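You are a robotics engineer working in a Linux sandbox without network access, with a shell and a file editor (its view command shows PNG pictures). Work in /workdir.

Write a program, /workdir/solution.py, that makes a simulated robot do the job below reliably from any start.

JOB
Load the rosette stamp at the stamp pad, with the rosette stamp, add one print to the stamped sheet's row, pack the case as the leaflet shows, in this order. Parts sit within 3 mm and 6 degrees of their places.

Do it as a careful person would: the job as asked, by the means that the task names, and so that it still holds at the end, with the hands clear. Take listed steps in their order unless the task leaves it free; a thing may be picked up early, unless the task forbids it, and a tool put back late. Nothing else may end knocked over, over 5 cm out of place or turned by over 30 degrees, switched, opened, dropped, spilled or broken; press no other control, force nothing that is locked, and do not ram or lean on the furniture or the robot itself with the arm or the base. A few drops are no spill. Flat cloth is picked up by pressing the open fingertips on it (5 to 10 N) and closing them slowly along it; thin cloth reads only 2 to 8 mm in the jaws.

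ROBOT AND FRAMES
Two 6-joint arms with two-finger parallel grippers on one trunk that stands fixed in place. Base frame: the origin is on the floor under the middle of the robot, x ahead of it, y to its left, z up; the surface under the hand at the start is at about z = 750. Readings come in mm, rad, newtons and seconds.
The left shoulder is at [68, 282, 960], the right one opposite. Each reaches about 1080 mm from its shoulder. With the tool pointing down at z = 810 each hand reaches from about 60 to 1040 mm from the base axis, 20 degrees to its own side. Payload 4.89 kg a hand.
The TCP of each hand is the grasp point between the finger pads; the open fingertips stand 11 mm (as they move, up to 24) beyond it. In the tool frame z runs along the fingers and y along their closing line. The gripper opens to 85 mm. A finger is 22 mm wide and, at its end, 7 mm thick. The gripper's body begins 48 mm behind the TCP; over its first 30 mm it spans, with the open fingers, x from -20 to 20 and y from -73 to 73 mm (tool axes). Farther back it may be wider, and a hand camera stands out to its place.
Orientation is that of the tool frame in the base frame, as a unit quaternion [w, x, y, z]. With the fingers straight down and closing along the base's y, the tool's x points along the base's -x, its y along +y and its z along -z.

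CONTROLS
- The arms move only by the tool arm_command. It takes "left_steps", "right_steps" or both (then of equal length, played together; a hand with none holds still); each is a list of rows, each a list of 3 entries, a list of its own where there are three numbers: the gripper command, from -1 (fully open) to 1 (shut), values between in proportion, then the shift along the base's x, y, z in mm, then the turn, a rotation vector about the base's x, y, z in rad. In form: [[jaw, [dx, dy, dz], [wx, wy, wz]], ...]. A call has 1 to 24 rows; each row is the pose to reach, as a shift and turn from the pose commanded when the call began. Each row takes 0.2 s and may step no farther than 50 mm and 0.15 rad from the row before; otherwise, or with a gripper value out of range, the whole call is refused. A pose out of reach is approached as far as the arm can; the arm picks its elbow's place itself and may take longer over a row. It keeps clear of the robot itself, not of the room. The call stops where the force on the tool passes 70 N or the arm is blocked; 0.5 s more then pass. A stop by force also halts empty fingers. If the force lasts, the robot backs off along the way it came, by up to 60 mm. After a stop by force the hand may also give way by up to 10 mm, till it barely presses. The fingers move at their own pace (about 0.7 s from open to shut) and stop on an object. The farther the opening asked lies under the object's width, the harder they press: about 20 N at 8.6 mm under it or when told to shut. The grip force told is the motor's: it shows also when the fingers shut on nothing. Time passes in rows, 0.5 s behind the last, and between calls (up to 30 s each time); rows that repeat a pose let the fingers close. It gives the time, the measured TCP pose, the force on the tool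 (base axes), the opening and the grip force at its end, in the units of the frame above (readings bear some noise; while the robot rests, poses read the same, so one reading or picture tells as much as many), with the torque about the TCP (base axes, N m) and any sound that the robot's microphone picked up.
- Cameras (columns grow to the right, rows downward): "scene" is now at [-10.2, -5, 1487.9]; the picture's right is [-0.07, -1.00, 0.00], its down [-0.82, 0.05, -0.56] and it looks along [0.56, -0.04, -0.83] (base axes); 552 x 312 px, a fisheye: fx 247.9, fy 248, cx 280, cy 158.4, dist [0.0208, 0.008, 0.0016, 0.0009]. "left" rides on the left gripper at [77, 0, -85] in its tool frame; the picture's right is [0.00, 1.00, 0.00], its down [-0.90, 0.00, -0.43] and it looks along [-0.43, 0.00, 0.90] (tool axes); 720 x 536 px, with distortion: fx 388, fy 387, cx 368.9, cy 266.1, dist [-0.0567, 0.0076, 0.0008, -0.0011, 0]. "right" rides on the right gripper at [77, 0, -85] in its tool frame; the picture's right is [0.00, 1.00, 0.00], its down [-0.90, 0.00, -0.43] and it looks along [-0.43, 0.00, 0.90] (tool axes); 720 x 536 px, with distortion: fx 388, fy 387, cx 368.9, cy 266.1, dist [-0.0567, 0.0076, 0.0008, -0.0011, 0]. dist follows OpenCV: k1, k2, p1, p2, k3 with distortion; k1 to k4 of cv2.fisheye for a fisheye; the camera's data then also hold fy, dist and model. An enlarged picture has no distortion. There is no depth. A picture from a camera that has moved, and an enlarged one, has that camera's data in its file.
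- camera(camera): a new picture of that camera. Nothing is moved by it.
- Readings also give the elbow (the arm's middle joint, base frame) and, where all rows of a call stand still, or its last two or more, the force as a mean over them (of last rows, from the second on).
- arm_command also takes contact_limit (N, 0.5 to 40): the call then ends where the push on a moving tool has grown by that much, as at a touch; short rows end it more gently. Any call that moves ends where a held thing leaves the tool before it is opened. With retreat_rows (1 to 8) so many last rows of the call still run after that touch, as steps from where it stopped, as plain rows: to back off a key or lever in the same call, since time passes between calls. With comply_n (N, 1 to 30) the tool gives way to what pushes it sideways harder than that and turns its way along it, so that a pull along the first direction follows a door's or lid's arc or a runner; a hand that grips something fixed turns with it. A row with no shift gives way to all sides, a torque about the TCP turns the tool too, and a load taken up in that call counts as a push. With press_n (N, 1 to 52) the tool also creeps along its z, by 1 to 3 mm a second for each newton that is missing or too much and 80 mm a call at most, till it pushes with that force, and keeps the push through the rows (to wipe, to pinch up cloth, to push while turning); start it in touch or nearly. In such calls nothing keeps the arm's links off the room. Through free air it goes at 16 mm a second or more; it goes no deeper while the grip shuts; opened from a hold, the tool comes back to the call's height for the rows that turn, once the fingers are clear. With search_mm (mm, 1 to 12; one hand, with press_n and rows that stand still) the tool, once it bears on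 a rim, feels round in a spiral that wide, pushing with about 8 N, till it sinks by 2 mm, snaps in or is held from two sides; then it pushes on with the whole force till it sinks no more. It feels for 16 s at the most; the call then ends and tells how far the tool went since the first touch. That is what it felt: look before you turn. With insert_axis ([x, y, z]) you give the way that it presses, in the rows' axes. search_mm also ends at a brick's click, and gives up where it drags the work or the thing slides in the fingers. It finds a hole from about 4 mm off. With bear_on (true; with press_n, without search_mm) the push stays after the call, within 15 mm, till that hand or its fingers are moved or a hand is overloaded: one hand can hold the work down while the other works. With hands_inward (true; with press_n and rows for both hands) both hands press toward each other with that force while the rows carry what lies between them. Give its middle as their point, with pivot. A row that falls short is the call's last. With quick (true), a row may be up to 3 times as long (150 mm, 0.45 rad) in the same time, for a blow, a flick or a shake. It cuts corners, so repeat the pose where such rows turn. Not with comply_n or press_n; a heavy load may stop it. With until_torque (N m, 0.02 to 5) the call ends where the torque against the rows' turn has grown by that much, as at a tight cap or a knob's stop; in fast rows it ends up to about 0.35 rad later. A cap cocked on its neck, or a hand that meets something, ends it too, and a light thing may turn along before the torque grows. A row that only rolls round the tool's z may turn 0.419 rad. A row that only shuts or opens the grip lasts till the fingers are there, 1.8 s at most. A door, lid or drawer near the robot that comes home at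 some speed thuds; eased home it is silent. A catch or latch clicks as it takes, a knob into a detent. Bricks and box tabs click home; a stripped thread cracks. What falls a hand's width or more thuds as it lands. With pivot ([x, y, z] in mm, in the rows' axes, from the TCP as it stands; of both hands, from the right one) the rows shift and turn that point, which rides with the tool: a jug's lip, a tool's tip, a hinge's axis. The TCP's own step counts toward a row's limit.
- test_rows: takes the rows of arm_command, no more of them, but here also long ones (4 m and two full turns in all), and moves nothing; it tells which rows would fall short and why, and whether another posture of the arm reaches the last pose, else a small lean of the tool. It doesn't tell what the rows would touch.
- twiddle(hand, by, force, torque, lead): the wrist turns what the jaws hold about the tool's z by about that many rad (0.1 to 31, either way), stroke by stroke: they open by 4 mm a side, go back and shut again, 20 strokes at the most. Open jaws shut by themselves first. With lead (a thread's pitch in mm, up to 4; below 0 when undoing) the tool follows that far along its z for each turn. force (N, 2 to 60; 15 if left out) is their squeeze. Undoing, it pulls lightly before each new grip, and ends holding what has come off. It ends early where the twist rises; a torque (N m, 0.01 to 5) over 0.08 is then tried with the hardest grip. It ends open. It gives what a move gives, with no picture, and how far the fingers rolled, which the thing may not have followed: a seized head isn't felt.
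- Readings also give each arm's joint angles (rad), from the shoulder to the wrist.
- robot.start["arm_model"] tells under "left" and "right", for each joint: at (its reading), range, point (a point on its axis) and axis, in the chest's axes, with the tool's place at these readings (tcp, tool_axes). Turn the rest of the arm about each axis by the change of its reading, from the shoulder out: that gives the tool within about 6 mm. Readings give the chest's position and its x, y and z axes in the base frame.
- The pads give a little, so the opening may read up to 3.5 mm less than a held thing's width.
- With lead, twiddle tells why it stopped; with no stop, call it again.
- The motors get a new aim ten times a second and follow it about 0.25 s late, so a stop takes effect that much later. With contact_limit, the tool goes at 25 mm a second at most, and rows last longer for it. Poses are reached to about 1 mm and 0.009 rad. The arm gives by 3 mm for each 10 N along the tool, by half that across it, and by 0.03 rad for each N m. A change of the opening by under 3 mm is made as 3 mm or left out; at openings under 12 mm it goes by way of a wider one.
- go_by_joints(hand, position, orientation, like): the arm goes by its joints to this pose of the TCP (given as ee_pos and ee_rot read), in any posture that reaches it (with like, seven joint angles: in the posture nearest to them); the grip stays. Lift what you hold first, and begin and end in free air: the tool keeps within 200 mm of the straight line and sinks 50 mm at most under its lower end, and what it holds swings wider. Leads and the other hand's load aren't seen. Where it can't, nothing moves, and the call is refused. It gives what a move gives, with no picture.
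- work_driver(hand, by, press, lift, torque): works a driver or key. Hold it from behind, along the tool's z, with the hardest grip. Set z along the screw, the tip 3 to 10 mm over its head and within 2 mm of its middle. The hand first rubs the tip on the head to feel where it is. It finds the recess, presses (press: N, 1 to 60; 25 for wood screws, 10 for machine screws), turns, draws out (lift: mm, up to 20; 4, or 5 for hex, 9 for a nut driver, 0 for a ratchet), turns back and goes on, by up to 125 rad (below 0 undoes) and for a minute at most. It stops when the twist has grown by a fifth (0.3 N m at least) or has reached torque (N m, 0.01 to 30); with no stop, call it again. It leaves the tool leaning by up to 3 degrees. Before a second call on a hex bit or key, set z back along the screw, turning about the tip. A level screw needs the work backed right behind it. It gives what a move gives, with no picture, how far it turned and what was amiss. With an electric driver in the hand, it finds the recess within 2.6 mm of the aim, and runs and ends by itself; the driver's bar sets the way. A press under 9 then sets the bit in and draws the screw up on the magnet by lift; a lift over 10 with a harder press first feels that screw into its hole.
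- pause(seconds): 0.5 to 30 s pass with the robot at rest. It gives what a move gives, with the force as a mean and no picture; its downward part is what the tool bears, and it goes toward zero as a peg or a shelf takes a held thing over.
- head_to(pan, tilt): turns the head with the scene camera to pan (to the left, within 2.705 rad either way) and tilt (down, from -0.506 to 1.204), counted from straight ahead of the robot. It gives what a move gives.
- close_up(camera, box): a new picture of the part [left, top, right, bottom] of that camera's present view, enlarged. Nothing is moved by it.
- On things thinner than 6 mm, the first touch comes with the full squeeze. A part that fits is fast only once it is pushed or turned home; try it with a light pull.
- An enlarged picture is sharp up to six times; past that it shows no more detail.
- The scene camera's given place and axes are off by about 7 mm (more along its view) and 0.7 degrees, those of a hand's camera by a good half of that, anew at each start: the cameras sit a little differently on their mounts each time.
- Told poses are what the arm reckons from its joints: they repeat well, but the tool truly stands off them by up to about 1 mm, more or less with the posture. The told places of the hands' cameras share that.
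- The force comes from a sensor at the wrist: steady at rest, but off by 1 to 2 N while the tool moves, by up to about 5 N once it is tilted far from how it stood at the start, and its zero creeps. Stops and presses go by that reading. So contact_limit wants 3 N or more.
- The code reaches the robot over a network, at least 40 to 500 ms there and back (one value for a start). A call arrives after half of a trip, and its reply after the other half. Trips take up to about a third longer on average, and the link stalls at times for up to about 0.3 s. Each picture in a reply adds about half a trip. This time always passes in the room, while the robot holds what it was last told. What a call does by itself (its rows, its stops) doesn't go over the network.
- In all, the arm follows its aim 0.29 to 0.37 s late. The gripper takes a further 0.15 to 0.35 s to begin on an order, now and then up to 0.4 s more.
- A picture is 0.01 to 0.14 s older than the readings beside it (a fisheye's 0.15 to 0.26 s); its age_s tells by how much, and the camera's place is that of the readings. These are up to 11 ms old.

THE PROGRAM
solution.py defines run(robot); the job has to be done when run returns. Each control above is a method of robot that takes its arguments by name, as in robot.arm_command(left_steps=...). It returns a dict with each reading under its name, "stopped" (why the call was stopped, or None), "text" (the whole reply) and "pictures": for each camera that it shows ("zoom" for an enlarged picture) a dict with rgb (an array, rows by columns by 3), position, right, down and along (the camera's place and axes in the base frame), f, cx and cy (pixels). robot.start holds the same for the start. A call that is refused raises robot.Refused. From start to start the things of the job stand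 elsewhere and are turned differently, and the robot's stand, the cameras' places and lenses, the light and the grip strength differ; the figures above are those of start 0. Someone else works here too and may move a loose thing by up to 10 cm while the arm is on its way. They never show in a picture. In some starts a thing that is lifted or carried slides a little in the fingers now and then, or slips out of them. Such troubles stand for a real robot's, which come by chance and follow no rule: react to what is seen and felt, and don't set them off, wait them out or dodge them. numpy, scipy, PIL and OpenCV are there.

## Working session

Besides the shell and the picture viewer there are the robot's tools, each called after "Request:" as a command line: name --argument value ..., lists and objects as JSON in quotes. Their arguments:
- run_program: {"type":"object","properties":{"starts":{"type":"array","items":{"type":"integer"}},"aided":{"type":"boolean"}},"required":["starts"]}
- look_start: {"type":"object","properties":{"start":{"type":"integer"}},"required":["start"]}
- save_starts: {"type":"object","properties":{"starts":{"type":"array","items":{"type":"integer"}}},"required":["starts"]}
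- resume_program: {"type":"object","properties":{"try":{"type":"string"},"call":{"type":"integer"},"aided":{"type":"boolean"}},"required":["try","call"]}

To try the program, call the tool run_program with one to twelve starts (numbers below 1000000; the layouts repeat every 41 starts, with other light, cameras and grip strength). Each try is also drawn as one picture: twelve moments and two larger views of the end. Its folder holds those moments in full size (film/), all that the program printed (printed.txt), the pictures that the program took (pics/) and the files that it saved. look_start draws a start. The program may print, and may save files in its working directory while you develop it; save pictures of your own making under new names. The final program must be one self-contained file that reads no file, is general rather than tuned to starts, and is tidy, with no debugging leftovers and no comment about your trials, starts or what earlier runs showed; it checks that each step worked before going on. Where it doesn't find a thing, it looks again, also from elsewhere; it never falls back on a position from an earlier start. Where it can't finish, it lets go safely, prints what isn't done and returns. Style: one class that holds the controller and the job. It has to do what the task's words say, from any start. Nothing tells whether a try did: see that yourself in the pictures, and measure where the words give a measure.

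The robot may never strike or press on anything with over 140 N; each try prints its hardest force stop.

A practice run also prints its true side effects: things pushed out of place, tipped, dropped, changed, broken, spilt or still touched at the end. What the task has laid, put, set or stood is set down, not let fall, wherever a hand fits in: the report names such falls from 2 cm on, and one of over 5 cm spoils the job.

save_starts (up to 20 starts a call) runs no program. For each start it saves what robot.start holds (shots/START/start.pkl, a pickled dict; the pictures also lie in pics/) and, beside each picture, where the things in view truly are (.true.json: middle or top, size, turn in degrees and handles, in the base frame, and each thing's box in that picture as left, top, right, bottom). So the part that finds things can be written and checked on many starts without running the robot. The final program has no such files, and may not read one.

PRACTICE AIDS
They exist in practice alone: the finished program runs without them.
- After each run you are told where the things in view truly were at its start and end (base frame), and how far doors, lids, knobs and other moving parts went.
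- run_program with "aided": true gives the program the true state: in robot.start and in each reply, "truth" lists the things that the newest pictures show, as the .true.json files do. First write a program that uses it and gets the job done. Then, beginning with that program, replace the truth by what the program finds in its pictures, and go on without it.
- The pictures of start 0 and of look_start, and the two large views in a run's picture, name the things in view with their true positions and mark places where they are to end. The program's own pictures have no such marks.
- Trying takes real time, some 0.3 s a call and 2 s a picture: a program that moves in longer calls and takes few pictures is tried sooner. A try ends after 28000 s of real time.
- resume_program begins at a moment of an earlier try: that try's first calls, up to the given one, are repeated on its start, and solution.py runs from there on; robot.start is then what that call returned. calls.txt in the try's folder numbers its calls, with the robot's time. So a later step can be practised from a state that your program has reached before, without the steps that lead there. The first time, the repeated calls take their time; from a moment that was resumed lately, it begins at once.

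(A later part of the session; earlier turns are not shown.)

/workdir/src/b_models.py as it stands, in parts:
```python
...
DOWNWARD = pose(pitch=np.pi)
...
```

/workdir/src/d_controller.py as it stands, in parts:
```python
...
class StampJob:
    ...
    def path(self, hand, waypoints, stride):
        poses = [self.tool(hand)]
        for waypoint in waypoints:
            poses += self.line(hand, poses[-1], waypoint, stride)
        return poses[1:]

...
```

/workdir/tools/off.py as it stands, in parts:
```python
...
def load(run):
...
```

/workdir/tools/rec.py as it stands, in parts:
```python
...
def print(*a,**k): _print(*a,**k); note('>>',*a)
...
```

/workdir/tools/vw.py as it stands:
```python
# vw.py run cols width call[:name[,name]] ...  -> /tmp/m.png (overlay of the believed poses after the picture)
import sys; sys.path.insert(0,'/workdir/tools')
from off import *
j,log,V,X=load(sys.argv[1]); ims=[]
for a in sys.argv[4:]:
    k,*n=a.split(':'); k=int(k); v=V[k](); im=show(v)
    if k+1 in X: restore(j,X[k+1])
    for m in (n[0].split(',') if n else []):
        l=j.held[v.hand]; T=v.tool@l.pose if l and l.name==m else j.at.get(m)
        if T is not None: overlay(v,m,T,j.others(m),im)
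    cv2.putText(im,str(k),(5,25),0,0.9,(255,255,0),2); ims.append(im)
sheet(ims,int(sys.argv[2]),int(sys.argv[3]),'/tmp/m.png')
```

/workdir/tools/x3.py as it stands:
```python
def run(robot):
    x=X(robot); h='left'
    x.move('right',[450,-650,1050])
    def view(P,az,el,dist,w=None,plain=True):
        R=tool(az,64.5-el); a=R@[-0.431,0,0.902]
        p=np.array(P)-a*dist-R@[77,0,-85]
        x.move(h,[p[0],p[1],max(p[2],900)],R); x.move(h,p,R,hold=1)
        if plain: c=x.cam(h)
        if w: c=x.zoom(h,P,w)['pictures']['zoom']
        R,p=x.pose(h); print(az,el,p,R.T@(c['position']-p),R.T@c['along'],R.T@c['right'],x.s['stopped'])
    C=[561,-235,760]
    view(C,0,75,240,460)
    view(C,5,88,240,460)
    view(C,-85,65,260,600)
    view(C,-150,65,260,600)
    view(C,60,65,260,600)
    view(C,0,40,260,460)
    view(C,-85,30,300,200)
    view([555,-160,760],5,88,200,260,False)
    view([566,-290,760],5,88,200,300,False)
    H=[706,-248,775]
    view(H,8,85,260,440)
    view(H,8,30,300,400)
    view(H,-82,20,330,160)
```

```bash
cd /workdir && cat runs/014_start0/trace.txt
```

```text
#9 t20 calib right [-4.24  0.01 -1.28] [-3.33 -3.66  2.06  3.36] [560.7 -234.9 749.9 | -85.1 t0.0]
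#13 t28 exam hood True [705.7 -247.9 750.5 | -82.6 t0.0] 0.99 true [706.0, -248.0] 750.0 -82.0 t0
#22 t52 calib left [-2.15  0.33  0.28] [-3.31 -4.71 -1.69 -0.26] [560.8 -235.0 750.3 | -85.3 t0.0]
#26 t60 exam sheet True [772.5 9.8 750.5 | -90.6 t0.0] 1.00 
#28 t63  still sheet True ([772.3 10.8 750.5 | -90.6 t0.0] 1.00) 
#29 t63 prints ([-88.5 133. ] [-39.5 133.5] [-64.5 133.5])
#33 t70 spot [537.7 43.4 750.0 | 0.0 t0.0]
#37 t77 exam lid True [817.2 232.3 752.8 | -59.2 t0.0] 0.98 true [817.0, 233.0] 752.0 -59.0 t0
#37 t77 grip lid ('left', [0.0, -0.0, 0.0], [52.0, 0.0, 25.0])
#39 t83  still lid True ([817.3 232.9 752.5 | -59.2 t0.0] 0.96) true [817.0, 233.0] 752.0 -59.0 t0
#44 t95  hold lid [0.3  0.28 0.27] [0.11 0.02 0.03] 0.98 63.2
#46 t101  feel True [0.21 0.31 0.34] [0.3 0.5 0.9]
#50 t106 spot [541.7 155.4 750.0 | 0.0 t0.0]
#52 t110 exam pad True [818.5 233.6 751.0 | -59.5 t0.0] 0.99 true [818.0, 233.0] 750.0 -59.0 t0
#52 t110 grip pad ('left', [0.0, -0.0, 0.0], [-0.0, 0.0, 23.0])
#54 t115  still pad True ([818.0 233.6 750.9 | -59.6 t0.0] 0.84) true [818.0, 233.0] 750.0 -59.0 t0
#59 t127  hold pad [ 0.2  -0.21  0.15] [-0.14  0.29  0.08] 0.94 60.5
#61 t133  feel True [ 0.12 -0.01  0.59] [0.8 0.7 0.5]
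#65 t139 exam rosette True [869.8 140.7 750.3 | 71.0 t0.0] 1.00 true [869.0, 141.0] 750.0 -109.0 t0
#65 t139 grip rosette ('left', [-135.0, -14.0, 0.0], [4.0, 4.0, 37.0])
#67 t144  still rosette True ([869.2 140.4 750.1 | 71.0 t0.0] 0.94) true [869.0, 141.0] 750.0 -109.0 t0
#72 t156  still pad True ([542.1 155.0 750.4 | -16.5 t0.0] 0.72) true [542.0, 155.0] 750.0 -16.0 t0
#73 t156  hold rosette [0.2  0.64 0.01] [-0.06  0.14  0.03] 1.00 12.9
#79 t167 pressed [-0.1, 4.3, 7.0, 9.3, 9.0, 0.0]
#81 t171  still sheet True ([772.5 10.5 750.6 | -90.6 t0.0] 1.00) 
#82 t171  hold rosette [-0.2   0.23  0.31] [ 0.23 -0.07  0.97] 1.00 12.9
#90 t185 pressed [3.0, 6.2, 9.4, 9.1, 10.9, 10.4, 0.3]
#92 t187 prints ([-58.67 133.83] [-15.17 132.83])
#95 t197 exam pad True [542.5 155.4 749.7 | -16.3 t0.0] 1.00 true [542.0, 155.0] 750.0 -16.0 t0
#95 t197 grip pad ('right', [0.0, -0.0, 0.0], [-0.0, 0.0, 23.0])
#97 t203  still pad True ([541.1 155.6 750.5 | -16.3 t0.0] 0.83) true [542.0, 155.0] 750.0 -16.0 t0
#102 t215  still case True ([560.5 -234.8 750.0 | -85.1 t0.0] 0.98) true [561.0, -235.0] 750.0 -85.0 t0
#103 t215  hold pad [ 0.08 -0.57  0.32] [-0.14 -0.02  0.19] 0.86 60.5
#105 t222  feel True [0.18 0.29 0.74] [-0.1 -0.5  0.9]
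#109 t230 exam pad True [554.9 -167.6 756.4 | -85.2 t0.0] 0.92 true [555.0, -168.0] 756.0 -85.0 t0
#109 t230  still case True ([560.5 -235.2 749.8 | -85.1 t0.0] 1.00) true [561.0, -235.0] 750.0 -85.0 t0
#109 t230 PLACED pad True [0.15 0.2  0.94] -0.04 0.02
#111 t234 exam lid True [537.8 43.3 750.5 | -16.5 t0.0] 1.00 true [538.0, 43.0] 750.0 -16.0 t0
#111 t234 grip lid ('right', [0.0, -0.0, 0.0], [52.0, 0.0, 25.0])
#113 t240  still lid True ([537.4 44.0 750.2 | -16.5 t0.0] 1.00) true [538.0, 43.0] 750.0 -16.0 t0
#118 t252  still case True ([560.7 -234.7 750.0 | -85.1 t0.0] 1.00) true [561.0, -235.0] 750.0 -85.0 t0
#119 t252  hold lid [ 0.42 -0.34  0.7 ] [-0.01 -0.14 -0.21] 0.94 63.2
#121 t258  feel True [0.26 0.64 0.38] [ 0.  -0.5  0.9]
#125 t266 exam lid True [553.7 -167.0 758.2 | -85.1 t0.0] 0.99 true [554.0, -167.0] 758.0 -85.0 t0
#125 t266  still case True ([560.4 -234.9 749.7 | -85.1 t0.0] 1.00) true [561.0, -235.0] 750.0 -85.0 t0
#125 t266 PLACED lid True [-0.36  0.34  0.85] 0.01 0.01
#128 t276  still case True ([560.8 -235.2 750.2 | -85.3 t0.0] 1.00) true [561.0, -235.0] 750.0 -85.0 t0
#129 t276  hold rosette [ 0.26 -0.18 -0.23] [-0.25  0.33 -0.95] 1.00 12.9
#131 t283  feel True [-0.33 -0.98  0.37] [0.2 0.7 1. ]
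#135 t288 exam rosette True [581.3 -239.5 755.7 | 94.9 t0.0] 1.00 true [581.0, -240.0] 756.0 -85.0 t0
#135 t288  still case True ([561.0 -235.0 750.0 | -85.2 t0.0] 1.00) true [561.0, -235.0] 750.0 -85.0 t0
#135 t288 PLACED rosette True [ 0.64 -0.09  0.02] 0.17 0.01
#137 t293 exam star True [627.7 169.0 750.1 | 12.0 t0.0] 1.00 true [627.0, 168.0] 750.0 -60.0 t0
#137 t293 grip star ('left', [-45.0, -0.0, -0.0], [-0.0, 0.0, 35.0])
#139 t296  still star True ([627.3 168.5 750.0 | 12.0 t0.0] 1.00) true [627.0, 168.0] 750.0 -60.0 t0
#144 t308  still case True ([560.4 -235.1 750.0 | -85.3 t0.0] 1.00) true [561.0, -235.0] 750.0 -85.0 t0
#145 t308  hold star [ 0.28 -0.1  -0.47] [ 0.02  0.23 -0.  ] 0.96 13.7
#147 t314  feel True [0.32 0.45 0.75] [0.5 1.  1.8]
#151 t320 exam star True [584.2 -272.2 755.8 | -12.9 t0.0] 1.00 true [584.0, -272.0] 756.0 -85.0 t0
#151 t320  still case True ([560.8 -235.4 750.2 | -85.2 t0.0] 1.00) true [561.0, -235.0] 750.0 -85.0 t0
#151 t320 PLACED star True [-0.01  0.25 -0.09] 0.29 0.01
#156 t334 exam heart True [881.5 -196.4 750.3 | -70.1 t0.0] 0.92 true [880.0, -197.0] 754.0 -70.0 t0
#156 t334 grip heart ('right', [30.0, -0.0, 0.0], [-0.0, -0.0, 35.0])
#158 t338  still heart True ([881.9 -198.2 750.2 | -70.1 t0.0] 0.83) true [880.0, -197.0] 754.0 -70.0 t0
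#163 t351  still case True ([560.7 -234.7 749.7 | -85.1 t0.0] 0.99) true [561.0, -235.0] 750.0 -85.0 t0
#164 t351  hold heart [ 1.43  0.18 -2.53] [0.01 0.97 3.01] 0.98 13.7
#166 t358  feel True [ 0.33  0.22 -0.05] [ 0.1 -0.9  0.5]
#170 t365 exam heart True [587.0 -304.2 755.7 | -84.7 t0.0] 1.00 true [587.0, -304.0] 756.0 -84.0 t0
#170 t365  still case True ([560.6 -234.9 749.8 | -85.1 t0.0] 1.00) true [561.0, -235.0] 750.0 -85.0 t0
#170 t365 PLACED heart True [-0.25  0.36  0.33] 0.41 0.01
#172 t369 exam sun True [871.5 -241.3 750.3 | 13.7 t0.0] 0.99 true [871.0, -242.0] 754.0 -106.0 t0
#172 t369 grip sun ('right', [0.0, -0.0, 0.0], [-0.0, 0.0, 35.0])
#174 t372  still sun True ([872.7 -241.2 750.1 | 13.7 t0.0] 0.75) true [871.0, -242.0] 754.0 -106.0 t0
#179 t384  still case True ([560.7 -234.7 749.9 | -85.1 t0.0] 0.99) true [561.0, -235.0] 750.0 -85.0 t0
#180 t384  hold sun [ 1.39 -0.33 -1.27] [ 0.01  2.19 -0.01] 0.75 13.7
#182 t389  feel True [-0.51  0.18  2.48] [ 0.4 -0.7  0. ]
#186 t396 exam sun True [590.5 -336.5 753.9 | -54.9 t1.7] 1.00 true [588.0, -337.0] 755.0 -174.0 t12
#186 t396  still case True ([560.8 -234.8 750.0 | -85.2 t0.0] 1.00) true [561.0, -235.0] 750.0 -85.0 t0
#186 t396 PLACED sun True [-0.71  0.95 -1.67] 0.29 1.74
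#188 t400 exam moon True [868.1 -282.9 753.8 | -76.9 t0.0] 1.00 true [868.0, -283.0] 754.0 -77.0 t0
#188 t400 grip moon ('right', [90.0, -0.0, 0.0], [-0.0, -0.0, 35.0])
#190 t403  still moon True ([867.6 -283.4 754.0 | -76.9 t0.0] 0.89) true [868.0, -283.0] 754.0 -77.0 t0
#195 t414  still case True ([560.2 -235.2 750.0 | -85.2 t0.0] 0.99) true [561.0, -235.0] 750.0 -85.0 t0
#196 t414  hold moon [ 0.07  0.75 -0.08] [0.04 0.04 0.  ] 1.00 13.7
#198 t421  feel True [0.51 0.4  0.69] [ 0.1 -0.3  0.5]
#202 t426 exam moon True [542.0 -241.3 755.7 | -85.0 t0.0] 1.00 true [542.0, -242.0] 756.0 -85.0 t0
#202 t426  still case True ([560.9 -234.5 750.1 | -85.1 t0.0] 1.00) true [561.0, -235.0] 750.0 -85.0 t0
#202 t426 PLACED moon True [-0.41  0.57  0.01] 0.12 0.00
#204 t431 exam flower True [838.0 -191.0 753.9 | 2.9 t0.0] 1.00 true [838.0, -191.0] 754.0 -69.0 t0
#204 t431 grip flower ('right', [0.0, -0.0, 0.0], [-0.0, 0.0, 35.0])
#206 t434  still flower True ([837.6 -191.3 754.1 | 2.9 t0.0] 0.94) true [838.0, -191.0] 754.0 -69.0 t0
#211 t445  still case True ([560.4 -235.1 750.3 | -85.2 t0.0] 0.99) true [561.0, -235.0] 750.0 -85.0 t0
#212 t445  hold flower [-0.06  0.77 -0.19] [0.02 0.04 0.  ] 0.99 13.3
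#214 t451  feel True [ 0.23 -0.44  0.44] [ 0.5 -0.3 -0.1]
#218 t457 exam flower True [543.7 -274.7 755.6 | 59.3 t0.0] 1.00 true [544.0, -275.0] 756.0 -13.0 t0
#218 t457  still case True ([560.1 -234.6 750.0 | -85.1 t0.0] 1.00) true [561.0, -235.0] 750.0 -85.0 t0
#218 t457 PLACED flower True [-0.02  0.16  0.02] 0.40 0.00
#220 t461 exam arrow True [822.4 -275.8 753.9 | -86.4 t0.0] 1.00 true [822.0, -276.0] 754.0 -86.0 t0
#220 t461 grip arrow ('right', [30.0, -0.0, 0.0], [-0.0, -0.0, 35.0])
#222 t466  still arrow False ([821.2 -275.6 754.0 | -86.4 t0.0] 0.26) true [852.0, -283.0] 754.0 -87.0 t0
#222 SETBACK the arrow has been moved
>> Trying again: the arrow has been moved.
#224 t470 exam arrow False guess [822.4 -275.8 753.9 | -86.4 t0.0] 1.00 true [852.0, -283.0] 754.0 -87.0 t0
#228 t477 exam arrow True [851.6 -281.8 753.8 | -87.0 t0.0] 1.00 true [852.0, -283.0] 754.0 -87.0 t0
#228 t477 grip arrow ('right', [30.0, -0.0, 0.0], [-0.0, -0.0, 35.0])
#230 t482  still arrow True ([851.4 -282.0 754.0 | -87.0 t0.0] 0.87) true [852.0, -283.0] 754.0 -87.0 t0
#235 t493  still case True ([560.5 -234.7 750.2 | -85.1 t0.0] 1.00) true [561.0, -235.0] 750.0 -85.0 t0
#236 t493  hold arrow [-0.02  0.05 -0.1 ] [ 0.01  0.04 -0.  ] 0.99 13.7
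#238 t500  feel True [-0.11  0.9   0.28] [ 0.1 -0.2  0.4]
#242 t506 exam arrow True [547.0 -307.4 755.7 | -85.4 t0.0] 1.00 true [547.0, -307.0] 756.0 -86.0 t0
#242 t506  still case True ([560.6 -235.0 750.0 | -85.1 t0.0] 1.00) true [561.0, -235.0] 750.0 -85.0 t0
#242 t506 PLACED arrow True [-0.65  0.26  0.11] -0.32 0.01
#244 t510 exam case True [560.6 -235.1 749.5 | -85.1 t0.0] 0.97 true [561.0, -235.0] 750.0 -85.0 t0
#244 t510  still lid True ([554.1 -167.1 757.6 | -85.2 t0.0] 0.89) true [554.0, -167.0] 758.0 -85.0 t0
#244 t510 PLACED lid True [-0.38  0.46  0.41] 0.00 0.01
#244 t510  still rosette True ([581.7 -239.9 755.6 | 95.0 t0.0] 0.96) true [581.0, -240.0] 756.0 -85.0 t0
#244 t510 PLACED rosette True [0.94 0.57 0.45] 0.17 0.01
#244 t510  still star False ([583.8 -271.9 755.6 | -12.8 t0.0] 0.67) true [584.0, -272.0] 756.0 -85.0 t0
#246 t513 exam star True [584.1 -271.6 755.8 | -12.9 t0.0] 1.00 true [584.0, -272.0] 756.0 -85.0 t0
#246 t513 PLACED star True [-0.24  0.31  0.62] 0.21 0.01
#246 t513  still heart True ([587.0 -304.3 755.6 | -84.7 t0.0] 0.83) true [587.0, -304.0] 756.0 -84.0 t0
#246 t513 PLACED heart True [-0.41  0.39  0.46] 0.41 0.01
#246 t513  still sun True ([590.7 -338.2 753.4 | -54.8 t1.7] 0.74) true [588.0, -337.0] 755.0 -174.0 t12
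#246 t513 PLACED sun True [ 0.68  1.26 -1.68] 0.29 1.74
#246 t513  still moon True ([541.7 -241.9 755.6 | -85.0 t0.0] 0.78) true [542.0, -242.0] 756.0 -85.0 t0
#246 t513 PLACED moon True [-0.47  0.6   0.44] 0.12 0.01
#246 t513  still flower True ([544.4 -275.0 755.6 | 59.3 t0.0] 0.74) true [544.0, -275.0] 756.0 -13.0 t0
#246 t513 PLACED flower True [-0.2   0.52  0.49] 0.40 0.01
#246 t513  still arrow False ([547.4 -307.6 755.6 | -85.4 t0.0] 0.59) true [547.0, -307.0] 756.0 -86.0 t0
#248 t516 exam arrow True [547.2 -307.4 755.7 | -85.4 t0.0] 1.00 true [547.0, -307.0] 756.0 -86.0 t0
#248 t516 PLACED arrow True [-0.72  0.54  0.55] -0.29 0.01
#250 t520 exam hood True [706.0 -248.1 750.0 | -82.6 t0.0] 0.98 true [706.0, -248.0] 750.0 -82.0 t0
#250 t520 grip hood ('right', [90.0, -0.0, 0.0], [-0.0, -0.0, 62.0])
#252 t522  still hood True ([705.9 -248.5 750.0 | -82.6 t0.0] 0.81) true [706.0, -248.0] 750.0 -82.0 t0
#257 t533  still case True ([560.2 -234.5 749.9 | -85.1 t0.0] 0.97) true [561.0, -235.0] 750.0 -85.0 t0
#258 t533  hold hood [ 0.4   0.62 -0.05] [-0.03  0.29 -0.12] 0.82 21.8
#260 t540  feel True [ 0.54 -0.15  0.51] [ 0.1 -0.6 -1.1]
#264 t545 exam hood True [561.1 -234.8 755.8 | -85.2 t0.0] 0.81 true [561.0, -235.0] 756.0 -85.0 t0
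#264 t545  still case True ([560.2 -233.8 750.0 | -85.1 t0.0] 1.00) true [561.0, -235.0] 750.0 -85.0 t0
#264 t545 PLACED hood True [1.05 0.82 0.23] -0.08 0.01
>> The print is made and the case is packed.
>> real 1006 cpu 44 pictures 87 115
```

View /workdir/runs/014_start0/film.png

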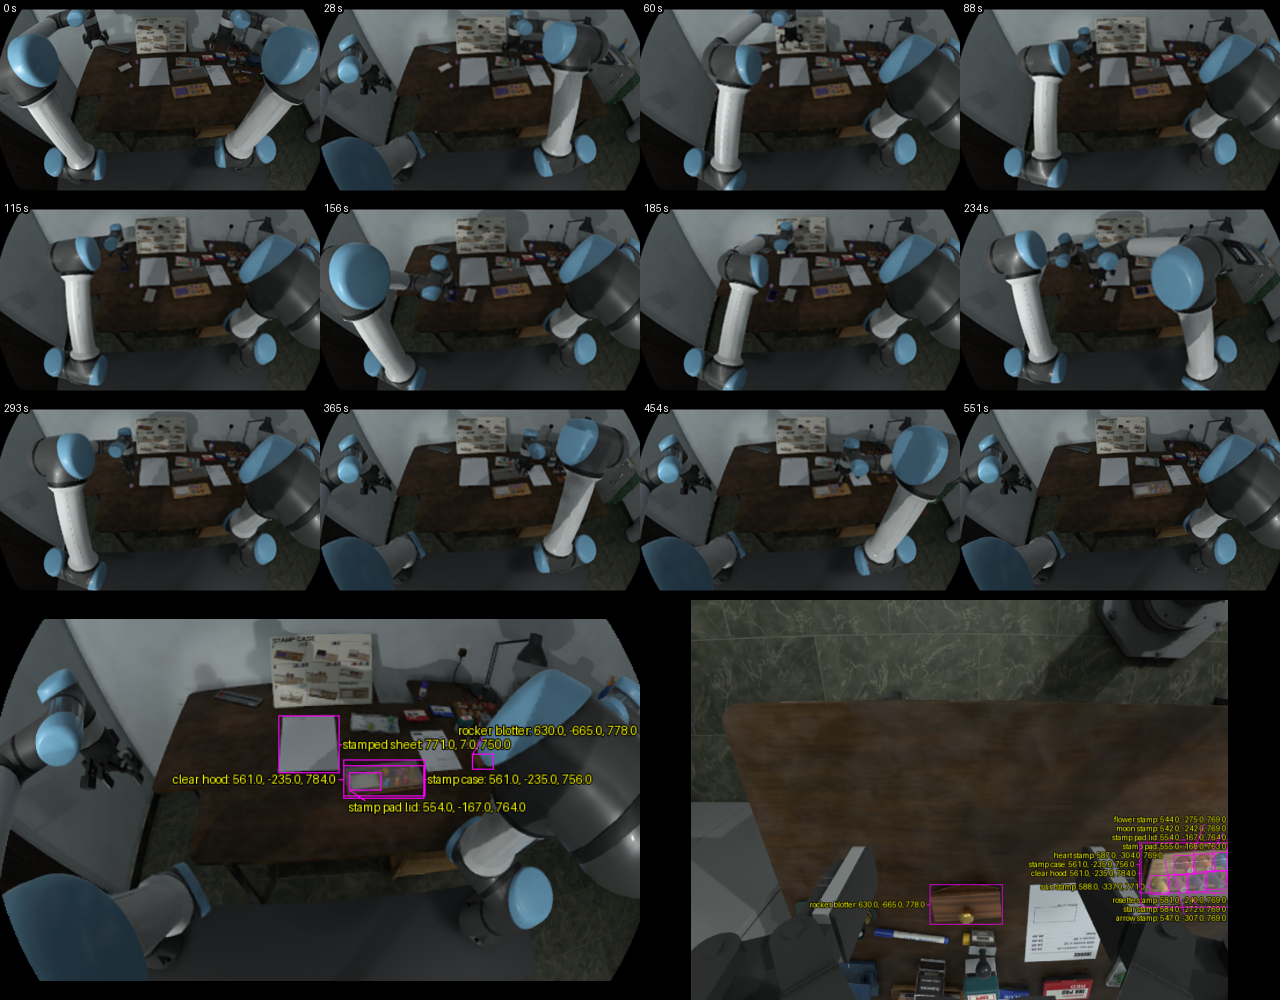

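```bash
cd /workdir && python3 tools/vw.py 014_start0 3 520 92 156:heart 172:sun 174:sun 180:sun 186:sun; grep -n -A200 'exam heart' runs/014_start1/trace.txt | head -70; grep -E 'pressed|prints|sheet|rosette' runs/014_start1/trace.txt
```

```text
62:#155 t327 exam heart True [876.6 -231.5 750.2 | -65.2 t0.0] 0.99 true [876.0, -233.0] 754.0 -64.0 t0
63-#155 t327 grip heart ('right', [30.0, -0.0, 0.0], [-0.0, -0.0, 35.0])
64-#157 t332  still heart False ([877.0 -232.5 750.1 | -65.2 t0.0] 0.62) true [876.0, -233.0] 754.0 -64.0 t0
65-#157 SETBACK the heart has been moved
66->> Trying again: the heart has been moved.
67:#159 t335 exam heart True [875.7 -231.5 753.9 | -64.2 t0.0] 1.00 true [876.0, -233.0] 754.0 -64.0 t0
68-#159 t335 grip heart ('right', [30.0, -0.0, 0.0], [-0.0, -0.0, 35.0])
69-#161 t339  still heart True ([875.4 -231.7 754.2 | -64.2 t0.0] 0.89) true [876.0, -233.0] 754.0 -64.0 t0
70-#166 t350  still case True ([552.0 -277.0 750.4 | -93.6 t0.0] 0.99) true [552.0, -278.0] 750.0 -93.0 t0
71-#167 t350  hold heart [0.22 0.2  0.04] [-0.    0.05  0.  ] 0.98 13.4
72-#169 t356  feel True [-0.45 -0.46  4.28] [-0.5  0.5  0.7]
73-#172 t359  still case True ([551.9 -276.8 750.2 | -93.6 t0.0] 1.00) true [552.0, -278.0] 750.0 -93.0 t0
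74-#173 t359  hold heart [-0.13 -0.21  0.1 ] [ 0.03 -0.56  0.  ] 0.97 13.4
75-#175 t365  feel True [-0.31  0.42  0.61] [-0.5  0.4  1.1]
76:#179 t372 exam heart True [567.3 -349.1 755.7 | -94.7 t0.0] 0.99 true [568.0, -350.0] 756.0 -93.0 t0
77-#179 t372  still case True ([552.1 -276.6 749.9 | -93.6 t0.0] 1.00) true [552.0, -278.0] 750.0 -93.0 t0
78-#179 t372 PLACED heart True [-0.22 -0.29  0.15] -1.08 0.01
79-#181 t376 exam sun True [871.2 -278.0 750.3 | 20.0 t0.0] 1.00 true [871.0, -279.0] 754.0 -100.0 t0
80-#181 t376 grip sun ('right', [-30.0, 0.0, -0.0], [-0.0, 0.0, 35.0])
81-#183 t379  still sun False ([872.9 -278.4 750.1 | 20.0 t0.0] 0.69) true [871.0, -279.0] 754.0 -100.0 t0
82-#183 SETBACK the sun has been moved
83->> Trying again: the sun has been moved.
84-#185 t382 exam sun True [871.5 -278.2 750.2 | 20.5 t0.0] 1.00 true [871.0, -279.0] 754.0 -100.0 t0
85-#185 t382 grip sun ('right', [-30.0, 0.0, -0.0], [-0.0, 0.0, 35.0])
86-#187 t384  still sun True ([872.7 -278.6 750.1 | 20.5 t0.0] 0.71) true [871.0, -279.0] 754.0 -100.0 t0
87-#192 t396  still case True ([552.0 -276.6 750.2 | -93.7 t0.0] 0.99) true [552.0, -278.0] 750.0 -93.0 t0
88-#193 t396  hold sun [ 1.66  0.74 -1.87] [-0.01  1.54  0.  ] 1.00 13.4
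89-#195 t401  feel True [-0.55  0.4   2.72] [-0.3  0.1  0.7]
90-#199 t408 exam sun False guess [564.8 -381.9 758.5 | -33.5 t0.0] 0.59 true [564.0, -383.0] 754.0 -152.0 t12
91-#203 t413 exam sun False guess [560.3 -381.9 750.0 | 0.0 t0.0] 0.55 true [564.0, -383.0] 754.0 -152.0 t12
92-#207 t420 exam sun False guess [560.8 -383.4 750.0 | 0.0 t0.0] 0.56 true [564.0, -383.0] 754.0 -152.0 t12
93-#211 t426 exam sun False guess [561.8 -379.9 750.0 | 0.0 t0.0] 0.55 true [564.0, -383.0] 754.0 -152.0 t12
94->> real 864 cpu 33 pictures 73 92
#26 t59 exam sheet True [772.5 -40.1 750.3 | 89.5 t0.0] 1.00 
#28 t62  still sheet True ([772.8 -40.1 750.2 | -90.5 t0.0] 1.00) 
#29 t62 prints ([-88.5 133. ] [-39.5 133.5] [-64.5 133.5])
#65 t139 exam rosette True [835.3 107.9 750.7 | 49.2 t0.3] 1.00 true [835.0, 108.0] 750.0 -130.0 t0
#65 t139 grip rosette ('left', [-90.0, -14.0, 0.0], [0.0, 6.0, 37.0])
#67 t143  still rosette True ([835.5 107.4 750.2 | 49.2 t0.0] 1.00) true [835.0, 108.0] 750.0 -130.0 t0
#73 t154  hold rosette [-0.08 -0.26 -0.1 ] [-0.23  0.08 -0.97] 0.95 13.1
#79 t165 pressed [1.0, 3.8, 7.7, 10.2, 10.2, 0.1]
#81 t170  still sheet True ([772.5 -40.1 750.4 | -90.5 t0.0] 1.00) 
#82 t170  hold rosette [0.06 0.08 0.36] [-0.01  0.02  0.  ] 1.00 13.1
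#89 t182 pressed [1.1, 3.5, 5.7, 8.7, 10.4, 10.4, 0.0]
#91 t183 prints ([-47.67 137.33] [-73.17 136.83] [-19.17 136.33])
#128 t269  hold rosette [ 0.3   0.04 -0.36] [-0.01  0.36  0.01] 1.00 13.1
#134 t282 exam rosette True [572.5 -284.6 755.7 | -94.0 t0.0] 0.98 true [572.0, -284.0] 756.0 -94.0 t0
#134 t282 PLACED rosette True [-0.28  0.43  0.02] -0.42 0.01
```

View /tmp/m.png

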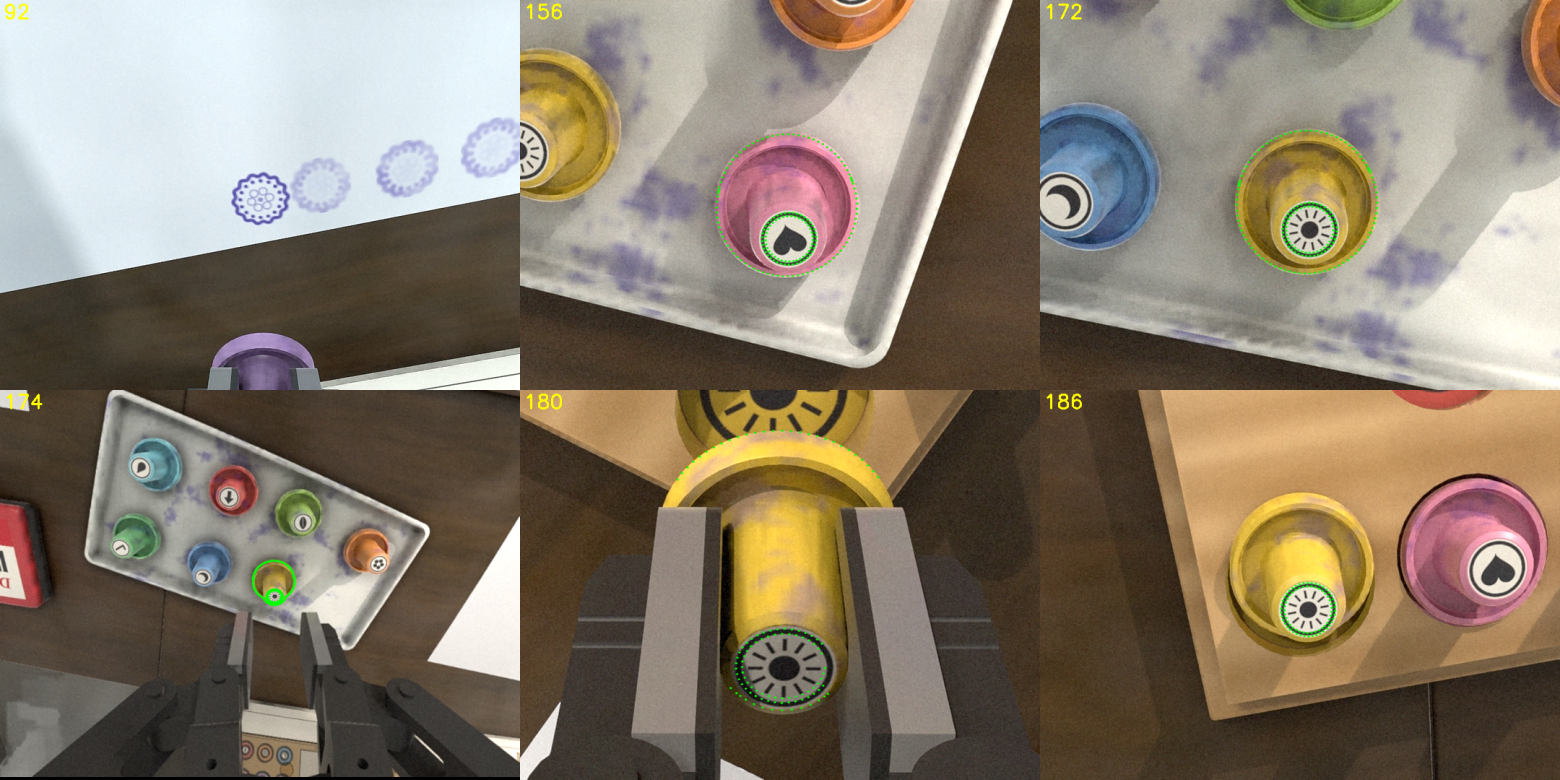

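```bash
cd /workdir && cat > /tmp/p.py <<'E'
import sys; sys.path.insert(0,'/workdir/tools')
from off import *
for run,a,b in (('014_start0',73,93),('014_start1',73,92)):
    j,log,V,X=load(run)
    for k in range(a,b):
        n,ar,r=log[k]
        if n=='arm_command':
            st=ar.get('left_steps'); q=r['left_ee_rot']; R=Rotation.from_quat(q[1:]+q[:1])
            e=np.degrees(Rotation.from_matrix(R.as_matrix()@DOWNWARD[:3,:3]).as_euler('ZYX'))
            t=[t for t in r.get('truth') or [] if t['name']=='stamped sheet']
            print(k,len(st),np.array(st[-1][1]),ar.get('contact_limit'),'->',np.array(r['left_ee_pos']),e,'F',np.array(r['left_ft_force']),'M',np.array(r['left_moment']),r['stopped'],t and t[0]['centre'])
        else:
            t=[t for t in r.get('truth') or [] if t['name']=='stamped sheet']
            print(k,n,t and (t[0]['centre'],t[0].get('corners')))
E
python3 /tmp/p.py
```

```text
73 close_up ([772.0, 9.0, 750.0], [[920.0, -96.0, 750.0], [921.0, 114.0, 750.0], [624.0, 115.0, 750.0], [623.0, -95.0, 750.0]])
74 5 [ -0.06  -0.99 -27.59] None -> [536.  154.2 802.1] [ -1.63 -14.48   0.09] F [ 0.4  0.7 -0.1] M [-0.12  0.04  0.04] None [772.0, 9.0, 750.0]
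75 5 [-0.14  0.01 -4.63] 20.0 -> [535.1 154.2 799.3] [ -1.06 -14.59   0.14] F [0.4 0.8 4.3] M [-0.1   0.11  0.05] None [772.0, 9.0, 750.0]
76 2 [ 0.2  -0.   -1.63] None -> [535.2 154.2 799.2] [ -1.06 -14.59   0.14] F [0.  1.1 7. ] M [-0.12  0.12  0.05] None [772.0, 9.0, 750.0]
77 1 [ 0.11 -0.   -0.84] None -> [535.4 154.  799.1] [ -1.06 -14.7    0.14] F [-0.5  0.9  9.3] M [-0.07  0.1   0.06] None [772.0, 9.0, 750.0]
78 3 [0. 0. 0.] None -> [535.5 154.  799.1] [ -1.06 -14.7    0.14] F [0.1 0.8 9. ] M [-0.09  0.09  0.06] None [772.0, 9.0, 750.0]
79 10 [-0.44  0.   33.52] None -> [535.1 154.  828.2] [ -1.06 -14.48   0.13] F [0.2 0.7 0. ] M [-0.1   0.04  0.  ] None [772.0, 9.0, 750.0]
80 17 [ 364.73 -127.87    1.1 ] None -> [899.4  26.2 829.5] [-15.77 -14.86  -0.03] F [0.3 1.3 0. ] M [-0.2   0.05  0.  ] None [772.0, 9.0, 750.0]
81 camera ([772.0, 9.0, 750.0], [[920.0, -96.0, 750.0], [921.0, 114.0, 750.0], [624.0, 115.0, 750.0], [623.0, -95.0, 750.0]])
82 close_up ([772.0, 9.0, 750.0], [[920.0, -96.0, 750.0], [921.0, 114.0, 750.0], [624.0, 115.0, 750.0], [623.0, -95.0, 750.0]])
83 7 [  0.29  -0.62 -38.31] None -> [900.5  26.1 791.5] [-14.88 -14.3    0.48] F [0.2 0.7 0.7] M [-0.12  0.04  0.04] None [772.0, 9.0, 750.0]
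84 6 [-0.6  -0.57 -5.06] 20.0 -> [899.5  25.4 787.8] [-14.24 -14.37  -0.06] F [0.5 1.2 3. ] M [-0.12  0.06  0.02] None [771.0, 7.0, 750.0]
85 3 [ 0.27 -0.07 -2.24] None -> [899.5  25.4 787.7] [-14.23 -14.5   -0.16] F [0.1 1.4 6.2] M [-0.12  0.04  0.03] None [771.0, 7.0, 750.0]
86 2 [ 0.16 -0.04 -1.31] None -> [899.9  25.4 787.7] [-14.34 -14.38  -0.16] F [-3.5  2.1  9.4] M [-0.07  0.14  0.02] None [771.0, 7.0, 750.0]
87 1 [ 0.05 -0.01 -0.38] None -> [900.3  25.2 787.5] [-14.23 -14.61  -0.15] F [-1.   1.5  9.1] M [-0.09  0.05  0.03] None [771.0, 7.0, 750.0]
88 1 [ 0.06 -0.01 -0.47] None -> [900.4  25.2 787.5] [-14.23 -14.61  -0.15] F [-1.4  1.7 10.9] M [-0.09  0.07  0.03] None [771.0, 7.0, 750.0]
89 3 [0. 0. 0.] None -> [900.5  25.1 787.5] [-14.23 -14.72  -0.13] F [-0.9  1.5 10.4] M [-0.11  0.04  0.03] None [771.0, 7.0, 750.0]
90 10 [-0.45  0.11 33.69] None -> [899.6  25.1 815.5] [-14.23 -14.24  -0.07] F [0.2 0.8 0.3] M [-0.12  0.01  0.02] None [771.0, 7.0, 750.0]
91 2 [24.27 -5.84 14.69] None -> [924.4  19.3 830.3] [-14.77 -14.64   0.51] F [0.4 0.9 0. ] M [-0.14  0.03  0.  ] None [771.0, 7.0, 750.0]
92 close_up ([771.0, 7.0, 750.0], [[923.0, 107.0, 750.0], [626.0, 116.0, 750.0], [619.0, -93.0, 750.0], [916.0, -102.0, 750.0]])
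73 close_up ([772.0, -41.0, 750.0], [[920.0, -146.0, 750.0], [921.0, 64.0, 750.0], [624.0, 65.0, 750.0], [623.0, -145.0, 750.0]])
74 5 [ -0.09   0.41 -26.24] None -> [548.1 105.  802. ] [-25.88 -14.86  -0.  ] F [-0.3 -0.4  1. ] M [ 0.05 -0.02  0.03] None [772.0, -41.0, 750.0]
75 5 [ 0.21  0.91 -4.48] 20.0 -> [548.1 105.9 798.8] [-25.9  -14.95   0.14] F [ 0.  -0.6  3.8] M [0.09 0.01 0.03] None [772.0, -41.0, 750.0]
76 3 [ 0.24 -0.11 -2.09] None -> [548.2 105.7 798.6] [-25.9  -14.95   0.14] F [-1.1 -0.5  7.7] M [ 0.1  -0.03  0.03] None [772.0, -41.0, 750.0]
77 1 [ 0.11 -0.05 -0.96] None -> [548.3 105.6 798.4] [-25.89 -15.09   0.05] F [-1.7 -0.2 10.2] M [ 0.1  -0.03  0.03] None [772.0, -41.0, 750.0]
78 3 [0. 0. 0.] None -> [548.5 105.5 798.4] [-25.89 -15.09   0.05] F [-1.2 -0.3 10.2] M [ 0.1  -0.03  0.03] None [772.0, -41.0, 750.0]
79 10 [-0.4   0.19 33.54] None -> [547.6 106.1 827.8] [-25.88 -14.86  -0.  ] F [-0.2 -0.4  0.1] M [ 0.04 -0.04  0.01] None [772.0, -41.0, 750.0]
80 17 [ 352.89 -128.54    0.8 ] None -> [900.9 -22.3 829. ] [-31.73 -14.23   0.34] F [-0.6 -0.2  0.7] M [ 0.   -0.06  0.03] None [772.0, -41.0, 750.0]
81 camera ([772.0, -41.0, 750.0], [[920.0, -146.0, 750.0], [921.0, 64.0, 750.0], [624.0, 65.0, 750.0], [623.0, -145.0, 750.0]])
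82 close_up ([772.0, -41.0, 750.0], [[920.0, -146.0, 750.0], [921.0, 64.0, 750.0], [624.0, 65.0, 750.0], [623.0, -145.0, 750.0]])
83 7 [ -0.82  -0.23 -38.62] None -> [900.2 -21.9 790.2] [-31.74 -14.88   0.17] F [ 0.  -0.4  1.1] M [0.04 0.02 0.01] None [772.0, -41.0, 750.0]
84 5 [ 0.07 -0.74 -4.56] 20.0 -> [900.2 -23.4 786.8] [-31.74 -14.99   0.2 ] F [-1.  -0.6  3.5] M [ 0.07 -0.09  0.04] None [777.0, -37.0, 750.0]
85 3 [ 0.24 -0.14 -2.21] None -> [900.3 -23.4 786.7] [-31.74 -14.99   0.2 ] F [-1.5 -0.2  5.7] M [ 0.07 -0.05  0.04] None [777.0, -37.0, 750.0]
86 2 [ 0.17 -0.1  -1.57] None -> [900.4 -23.4 786.7] [-31.75 -15.1    0.23] F [-2.4  0.3  8.7] M [ 0.06 -0.04  0.04] None [777.0, -37.0, 750.0]
87 1 [ 0.08 -0.05 -0.7 ] None -> [900.6 -23.5 786.7] [-31.75 -15.1    0.23] F [-2.9  0.6 10.4] M [ 0.05 -0.03  0.04] None [777.0, -37.0, 750.0]
88 3 [0. 0. 0.] None -> [900.7 -23.5 786.5] [-31.74 -15.24   0.15] F [-2.2  0.3 10.4] M [ 0.05 -0.05  0.04] None [777.0, -37.0, 750.0]
89 10 [-0.39  0.23 33.57] None -> [900.2 -23.2 814.5] [-31.74 -14.88   0.17] F [-0.4 -0.4  0. ] M [ 0.04 -0.05  0.  ] None [778.0, -37.0, 750.0]
90 2 [ 21.16 -12.45  14.88] None -> [921.4 -36.  830. ] [-31.75 -14.38   0.27] F [-0.5 -0.3  0.2] M [ 0.   -0.06  0.02] None [778.0, -37.0, 750.0]
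91 close_up ([778.0, -37.0, 750.0], [[929.0, -137.0, 750.0], [923.0, 73.0, 750.0], [626.0, 64.0, 750.0], [632.0, -146.0, 750.0]])
```

```bash
cd /workdir && ls runs; for r in runs/*; do echo $r $(ls $r | tr '\n' ' '); done; grep -n -i -E 'press_n' tools/x*.py | head; cat runs/014_start1/calls.txt | sed -n 80,92p | cut -c1-250
```

```text
002_start1
005_start0
006_start0
007_start0
008_start0
009_start0
010_start0
011_start0
012_start0
013_start0
014_start0
014_start1
runs/002_start1 pics
runs/005_start0 calls.txt film film.png pics printed.txt solution.py
runs/006_start0 calls.txt film film.png pics printed.txt solution.py
runs/007_start0 calls.txt film film.png pics printed.txt solution.py
runs/008_start0 calls.txt film film.png pics printed.txt solution.py
runs/009_start0 calls.txt film film.png pics printed.txt solution.py
runs/010_start0 calls.txt film film.png pics printed.txt solution.py
runs/011_start0 calls.txt film film.png log.pkl pics printed.txt solution.py
runs/012_start0 film film.png log.pkl pics printed.txt solution.py
runs/013_start0 calls.txt film film.png log.pkl pics printed.txt solution.py trace.txt
runs/014_start0 calls.txt film film.png log.pkl pics printed.txt solution.py trace.txt
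runs/014_start1 calls.txt film film.png log.pkl pics printed.txt solution.py trace.txt
tools/x2.py:15:    r=x.move(h,hold=7,press_n=10); x.say(h,'press'); print(r['text'][-400:])
tools/x2.py:22:    r=x.move(h,hold=7,press_n=10); x.say(h,'press'); print(r['text'][-400:])
80 169.5 s arm_command
81 169.6 s camera
82 169.8 s close_up
83 172.7 s arm_command
84 174.5 s arm_command
85 175.9 s arm_command
86 177.1 s arm_command
87 178.1 s arm_command
88 179.4 s arm_command
89 182.2 s arm_command
90 183.4 s arm_command
91 183.5 s close_up
92 187.3 s arm_command
```

```bash
cd /workdir && cat > /tmp/p.py <<'E'
import sys; sys.path.insert(0,'/workdir/tools')
from off import *
for run,a,b in (('013_start0',78,93),):
    j,log,V,X=load(run)
    for k in range(a,b):
        n,ar,r=log[k]
        if n=='arm_command':
            st=ar.get('left_steps'); q=r['left_ee_rot']; R=Rotation.from_quat(q[1:]+q[:1])
            if not st: continue
            e=np.degrees(Rotation.from_matrix(R.as_matrix()@DOWNWARD[:3,:3]).as_euler('ZYX'))
            t=[t for t in r.get('truth') or [] if t['name']=='stamped sheet']
            print(k,len(st),np.array(st[-1][1]),ar.get('contact_limit'),'->',np.array(r['left_ee_pos']),e,'F',np.array(r['left_ft_force']),r['stopped'],t and (t[0]['centre'],t[0]['corners'][0]))
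j,log,V,X=load('014_start1')
print(log[84][1]); print(log[84][2]['text'][:1500]); print([t for t in log[84][2]['truth'] if 'sheet' in t['name'] or 'rosette' in t['name']])
print([t for t in log[83][2]['truth'] if 'sheet' in t['name'] or 'rosette' in t['name']])
E
python3 /tmp/p.py; cat tools/x3.py | tail -15
```

```text
78 2 [ 0.17 -0.   -1.34] None -> [535.5 154.9 798.8] [ -0.94 -14.82   0.12] F [-1.   0.8  7.6] None ([772.0, 9.0, 750.0], [920.0, -96.0, 750.0])
79 1 [ 0.1  -0.   -0.75] None -> [535.7 154.8 798.6] [ -0.94 -14.82   0.12] F [-1.4  1.1 10. ] None ([772.0, 9.0, 750.0], [920.0, -96.0, 750.0])
80 3 [0. 0. 0.] None -> [535.8 154.5 798.5] [ -0.94 -14.82   0.12] F [-1.1  0.7  9.8] None ([772.0, 9.0, 750.0], [920.0, -96.0, 750.0])
81 10 [-0.46  0.01 33.66] None -> [534.5 154.9 828.5] [ -0.94 -14.59   0.12] F [ 0.1  1.  -0.2] None ([772.0, 9.0, 750.0], [920.0, -96.0, 750.0])
82 17 [ 366.78 -126.53    0.07] None -> [901.5  28.3 828.6] [-45.42 -14.98  -0.08] F [0.2 1.4 0.8] None ([772.0, 9.0, 750.0], [920.0, -96.0, 750.0])
85 7 [  0.06   0.21 -38.76] None -> [901.5  28.3 789.8] [-45.93 -15.03  -0.12] F [-0.1  0.9  0.8] None ([772.0, 9.0, 750.0], [920.0, -96.0, 750.0])
86 5 [ 0.22  0.05 -4.7 ] 20 -> [901.7  28.3 786.8] [-45.26 -14.76  -0.45] F [-0.6  0.6  3.5] None ([772.0, 9.0, 750.0], [920.0, -96.0, 750.0])
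87 3 [ 0.19 -0.2  -2.12] None -> [902.   28.3 786.8] [-45.26 -14.65  -0.5 ] F [-3.7  1.5  7.4] None ([772.0, 9.0, 750.0], [920.0, -96.0, 750.0])
88 1 [ 0.09 -0.09 -0.99] None -> [902.1  28.2 786.8] [-45.27 -14.86  -0.41] F [-1.9  1.   8.4] None ([772.0, 9.0, 750.0], [920.0, -96.0, 750.0])
89 1 [ 0.06 -0.06 -0.7 ] None -> [902.2  28.2 786.7] [-45.27 -14.86  -0.41] F [-2.4  0.9 10.1] None ([772.0, 9.0, 750.0], [920.0, -96.0, 750.0])
90 3 [0. 0. 0.] None -> [902.2  28.1 786.8] [-45.27 -14.86  -0.41] F [-1.8  1.1  9.9] None ([772.0, 9.0, 750.0], [920.0, -96.0, 750.0])
91 10 [-0.31  0.33 33.51] None -> [902.2  29.  814.5] [-45.28 -14.71  -0.34] F [0.3 0.3 0.5] None ([772.0, 9.0, 750.0], [919.0, -97.0, 750.0])
92 12 [-90.18 206.14  13.81] None -> [811.7 234.5 828.2] [-14.34 -14.85  -0.22] F [0.8 0.2 0.2] None ([772.0, 9.0, 750.0], [919.0, -97.0, 750.0])
{'left_steps': [[1.0, [-0.041331326310000804, -0.21025457853794904, -0.9385062704394613], [0.0007114770224305159, 0.0010790375585486257, 0.0005188873130820441]], [1.0, [-0.08266265262000161, -0.4205091570758981, -1.8770125408789227], [0.0014224159648708718, 0.0021584303668352738, 0.0010377253791030584]], [1.0, [-0.12399397893000241, -0.6307637356138471, -2.815518811318384], [0.002132816714800184, 0.003238178312023219, 0.0015565137646420606]], [1.0, [-0.029492831395032226, -0.6874348757582176, -3.6866894385522073], [0.0021328167148000877, 0.0032381783120231096, 0.0015565137646420689]], [1.0, [0.06500831613993796, -0.7441060159025881, -4.557860065786031], [0.002132816714800189, 0.0032381783120231933, 0.0015565137646421712]]], 'contact_limit': 20.0}
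time: 174.5
left_ee_pos: [900.2, -23.4, 786.8]
left_ee_rot: [0.126, 0.271, 0.954, -0.034]
left_ft_force: [-1.0, -0.6, 3.5]
left_moment: [0.07, -0.09, 0.04]
left_opening: 13.1
left_gripper_force: 20.6
left_joint angles: [0.33, 1.243, 0.0, 0.592, 2.089, 1.517, -0.215]
left_elbow: [437.9, 283.0, 1097.1]
right_ee_pos: [329.1, -659.8, 1050.0]
right_ee_rot: [0.002, -0.002, 1.0, -0.003]
right_ft_force: [-0.3, -0.4, 0.0]
right_moment: [0.05, -0.05, -0.01]
right_opening: 85.1
right_gripper_force: 0.1
right_joint angles: [-1.108, -0.37, 0.0, 2.107, 1.744, 1.571, -1.112]
right_elbow: [-1.9, -280.0, 1356.0]
left joints allow a turn about the tool's z of: [2.793, -3.142]
chest position: [-0.1, 0.0, 960.1]
chest axes: [[1.0, 0.0, 0.0001], [0.0, 1.0, 0.0], [-0.0001, 0.0, 1.0]]
head pan, tilt: [-0.063, 0.799]
[{'name': 'rosette stamp', 'centre': [906.0, -26.0, 764.0], 'size': [27.0, 27.0, 27.0], 'yaw': -121.0, 'tilt': 0, 'foot_top_z': [750.0, 777.0]}, {'name': 'stamped sheet', 'centre': [777.0, -37.0, 750.0], 'corners': [[928.0, -138.0, 750.0], [923.0, 72.0, 750.0], [626.0, 63.0, 750.0], [632.0, -147.0, 750.0]], 'top_z': 750.0, 'own_corners': [[626.0, 63.0, 750.0], [632.0, -147.0, 750.0], [928.0, -138.0, 750.0], [923.0, 72.0, 750.0]], 'lies_open': 1.0}]
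[{'name': 'rosette stamp', 'centre': [905.0, -25.0, 767.0], 'size': [27.0, 27.0, 27.0], 'yaw': -121.0, 'tilt': 0, 'foot_top_z': [753.0, 781.0]}, {'name': 'stamped sheet', 'centre': [772.0, -41.0, 750.0], 'corners': [[920.0, -146.0, 750.0], [921.0, 64.0, 750.0], [624.0, 65.0, 750.0], [623.0, -145.0, 750.0]], 'top_z': 750.0, 'own_corners': [[624.0, 65.0, 750.0], [623.0, -145.0, 750.0], [920.0, -146.0, 750.0], [921.0, 64.0, 750.0]], 'lies_open': 1.0}]
        R,p=x.pose(h); print(az,el,p,R.T@(c['position']-p),R.T@c['along'],R.T@c['right'],x.s['stopped'])
    C=[561,-235,760]
    view(C,0,75,240,460)
    view(C,5,88,240,460)
    view(C,-85,65,260,600)
    view(C,-150,65,260,600)
    view(C,60,65,260,600)
    view(C,0,40,260,460)
    view(C,-85,30,300,200)
    view([555,-160,760],5,88,200,260,False)
    view([566,-290,760],5,88,200,300,False)
    H=[706,-248,775]
    view(H,8,85,260,440)
    view(H,8,30,300,400)
    view(H,-82,20,330,160)
```

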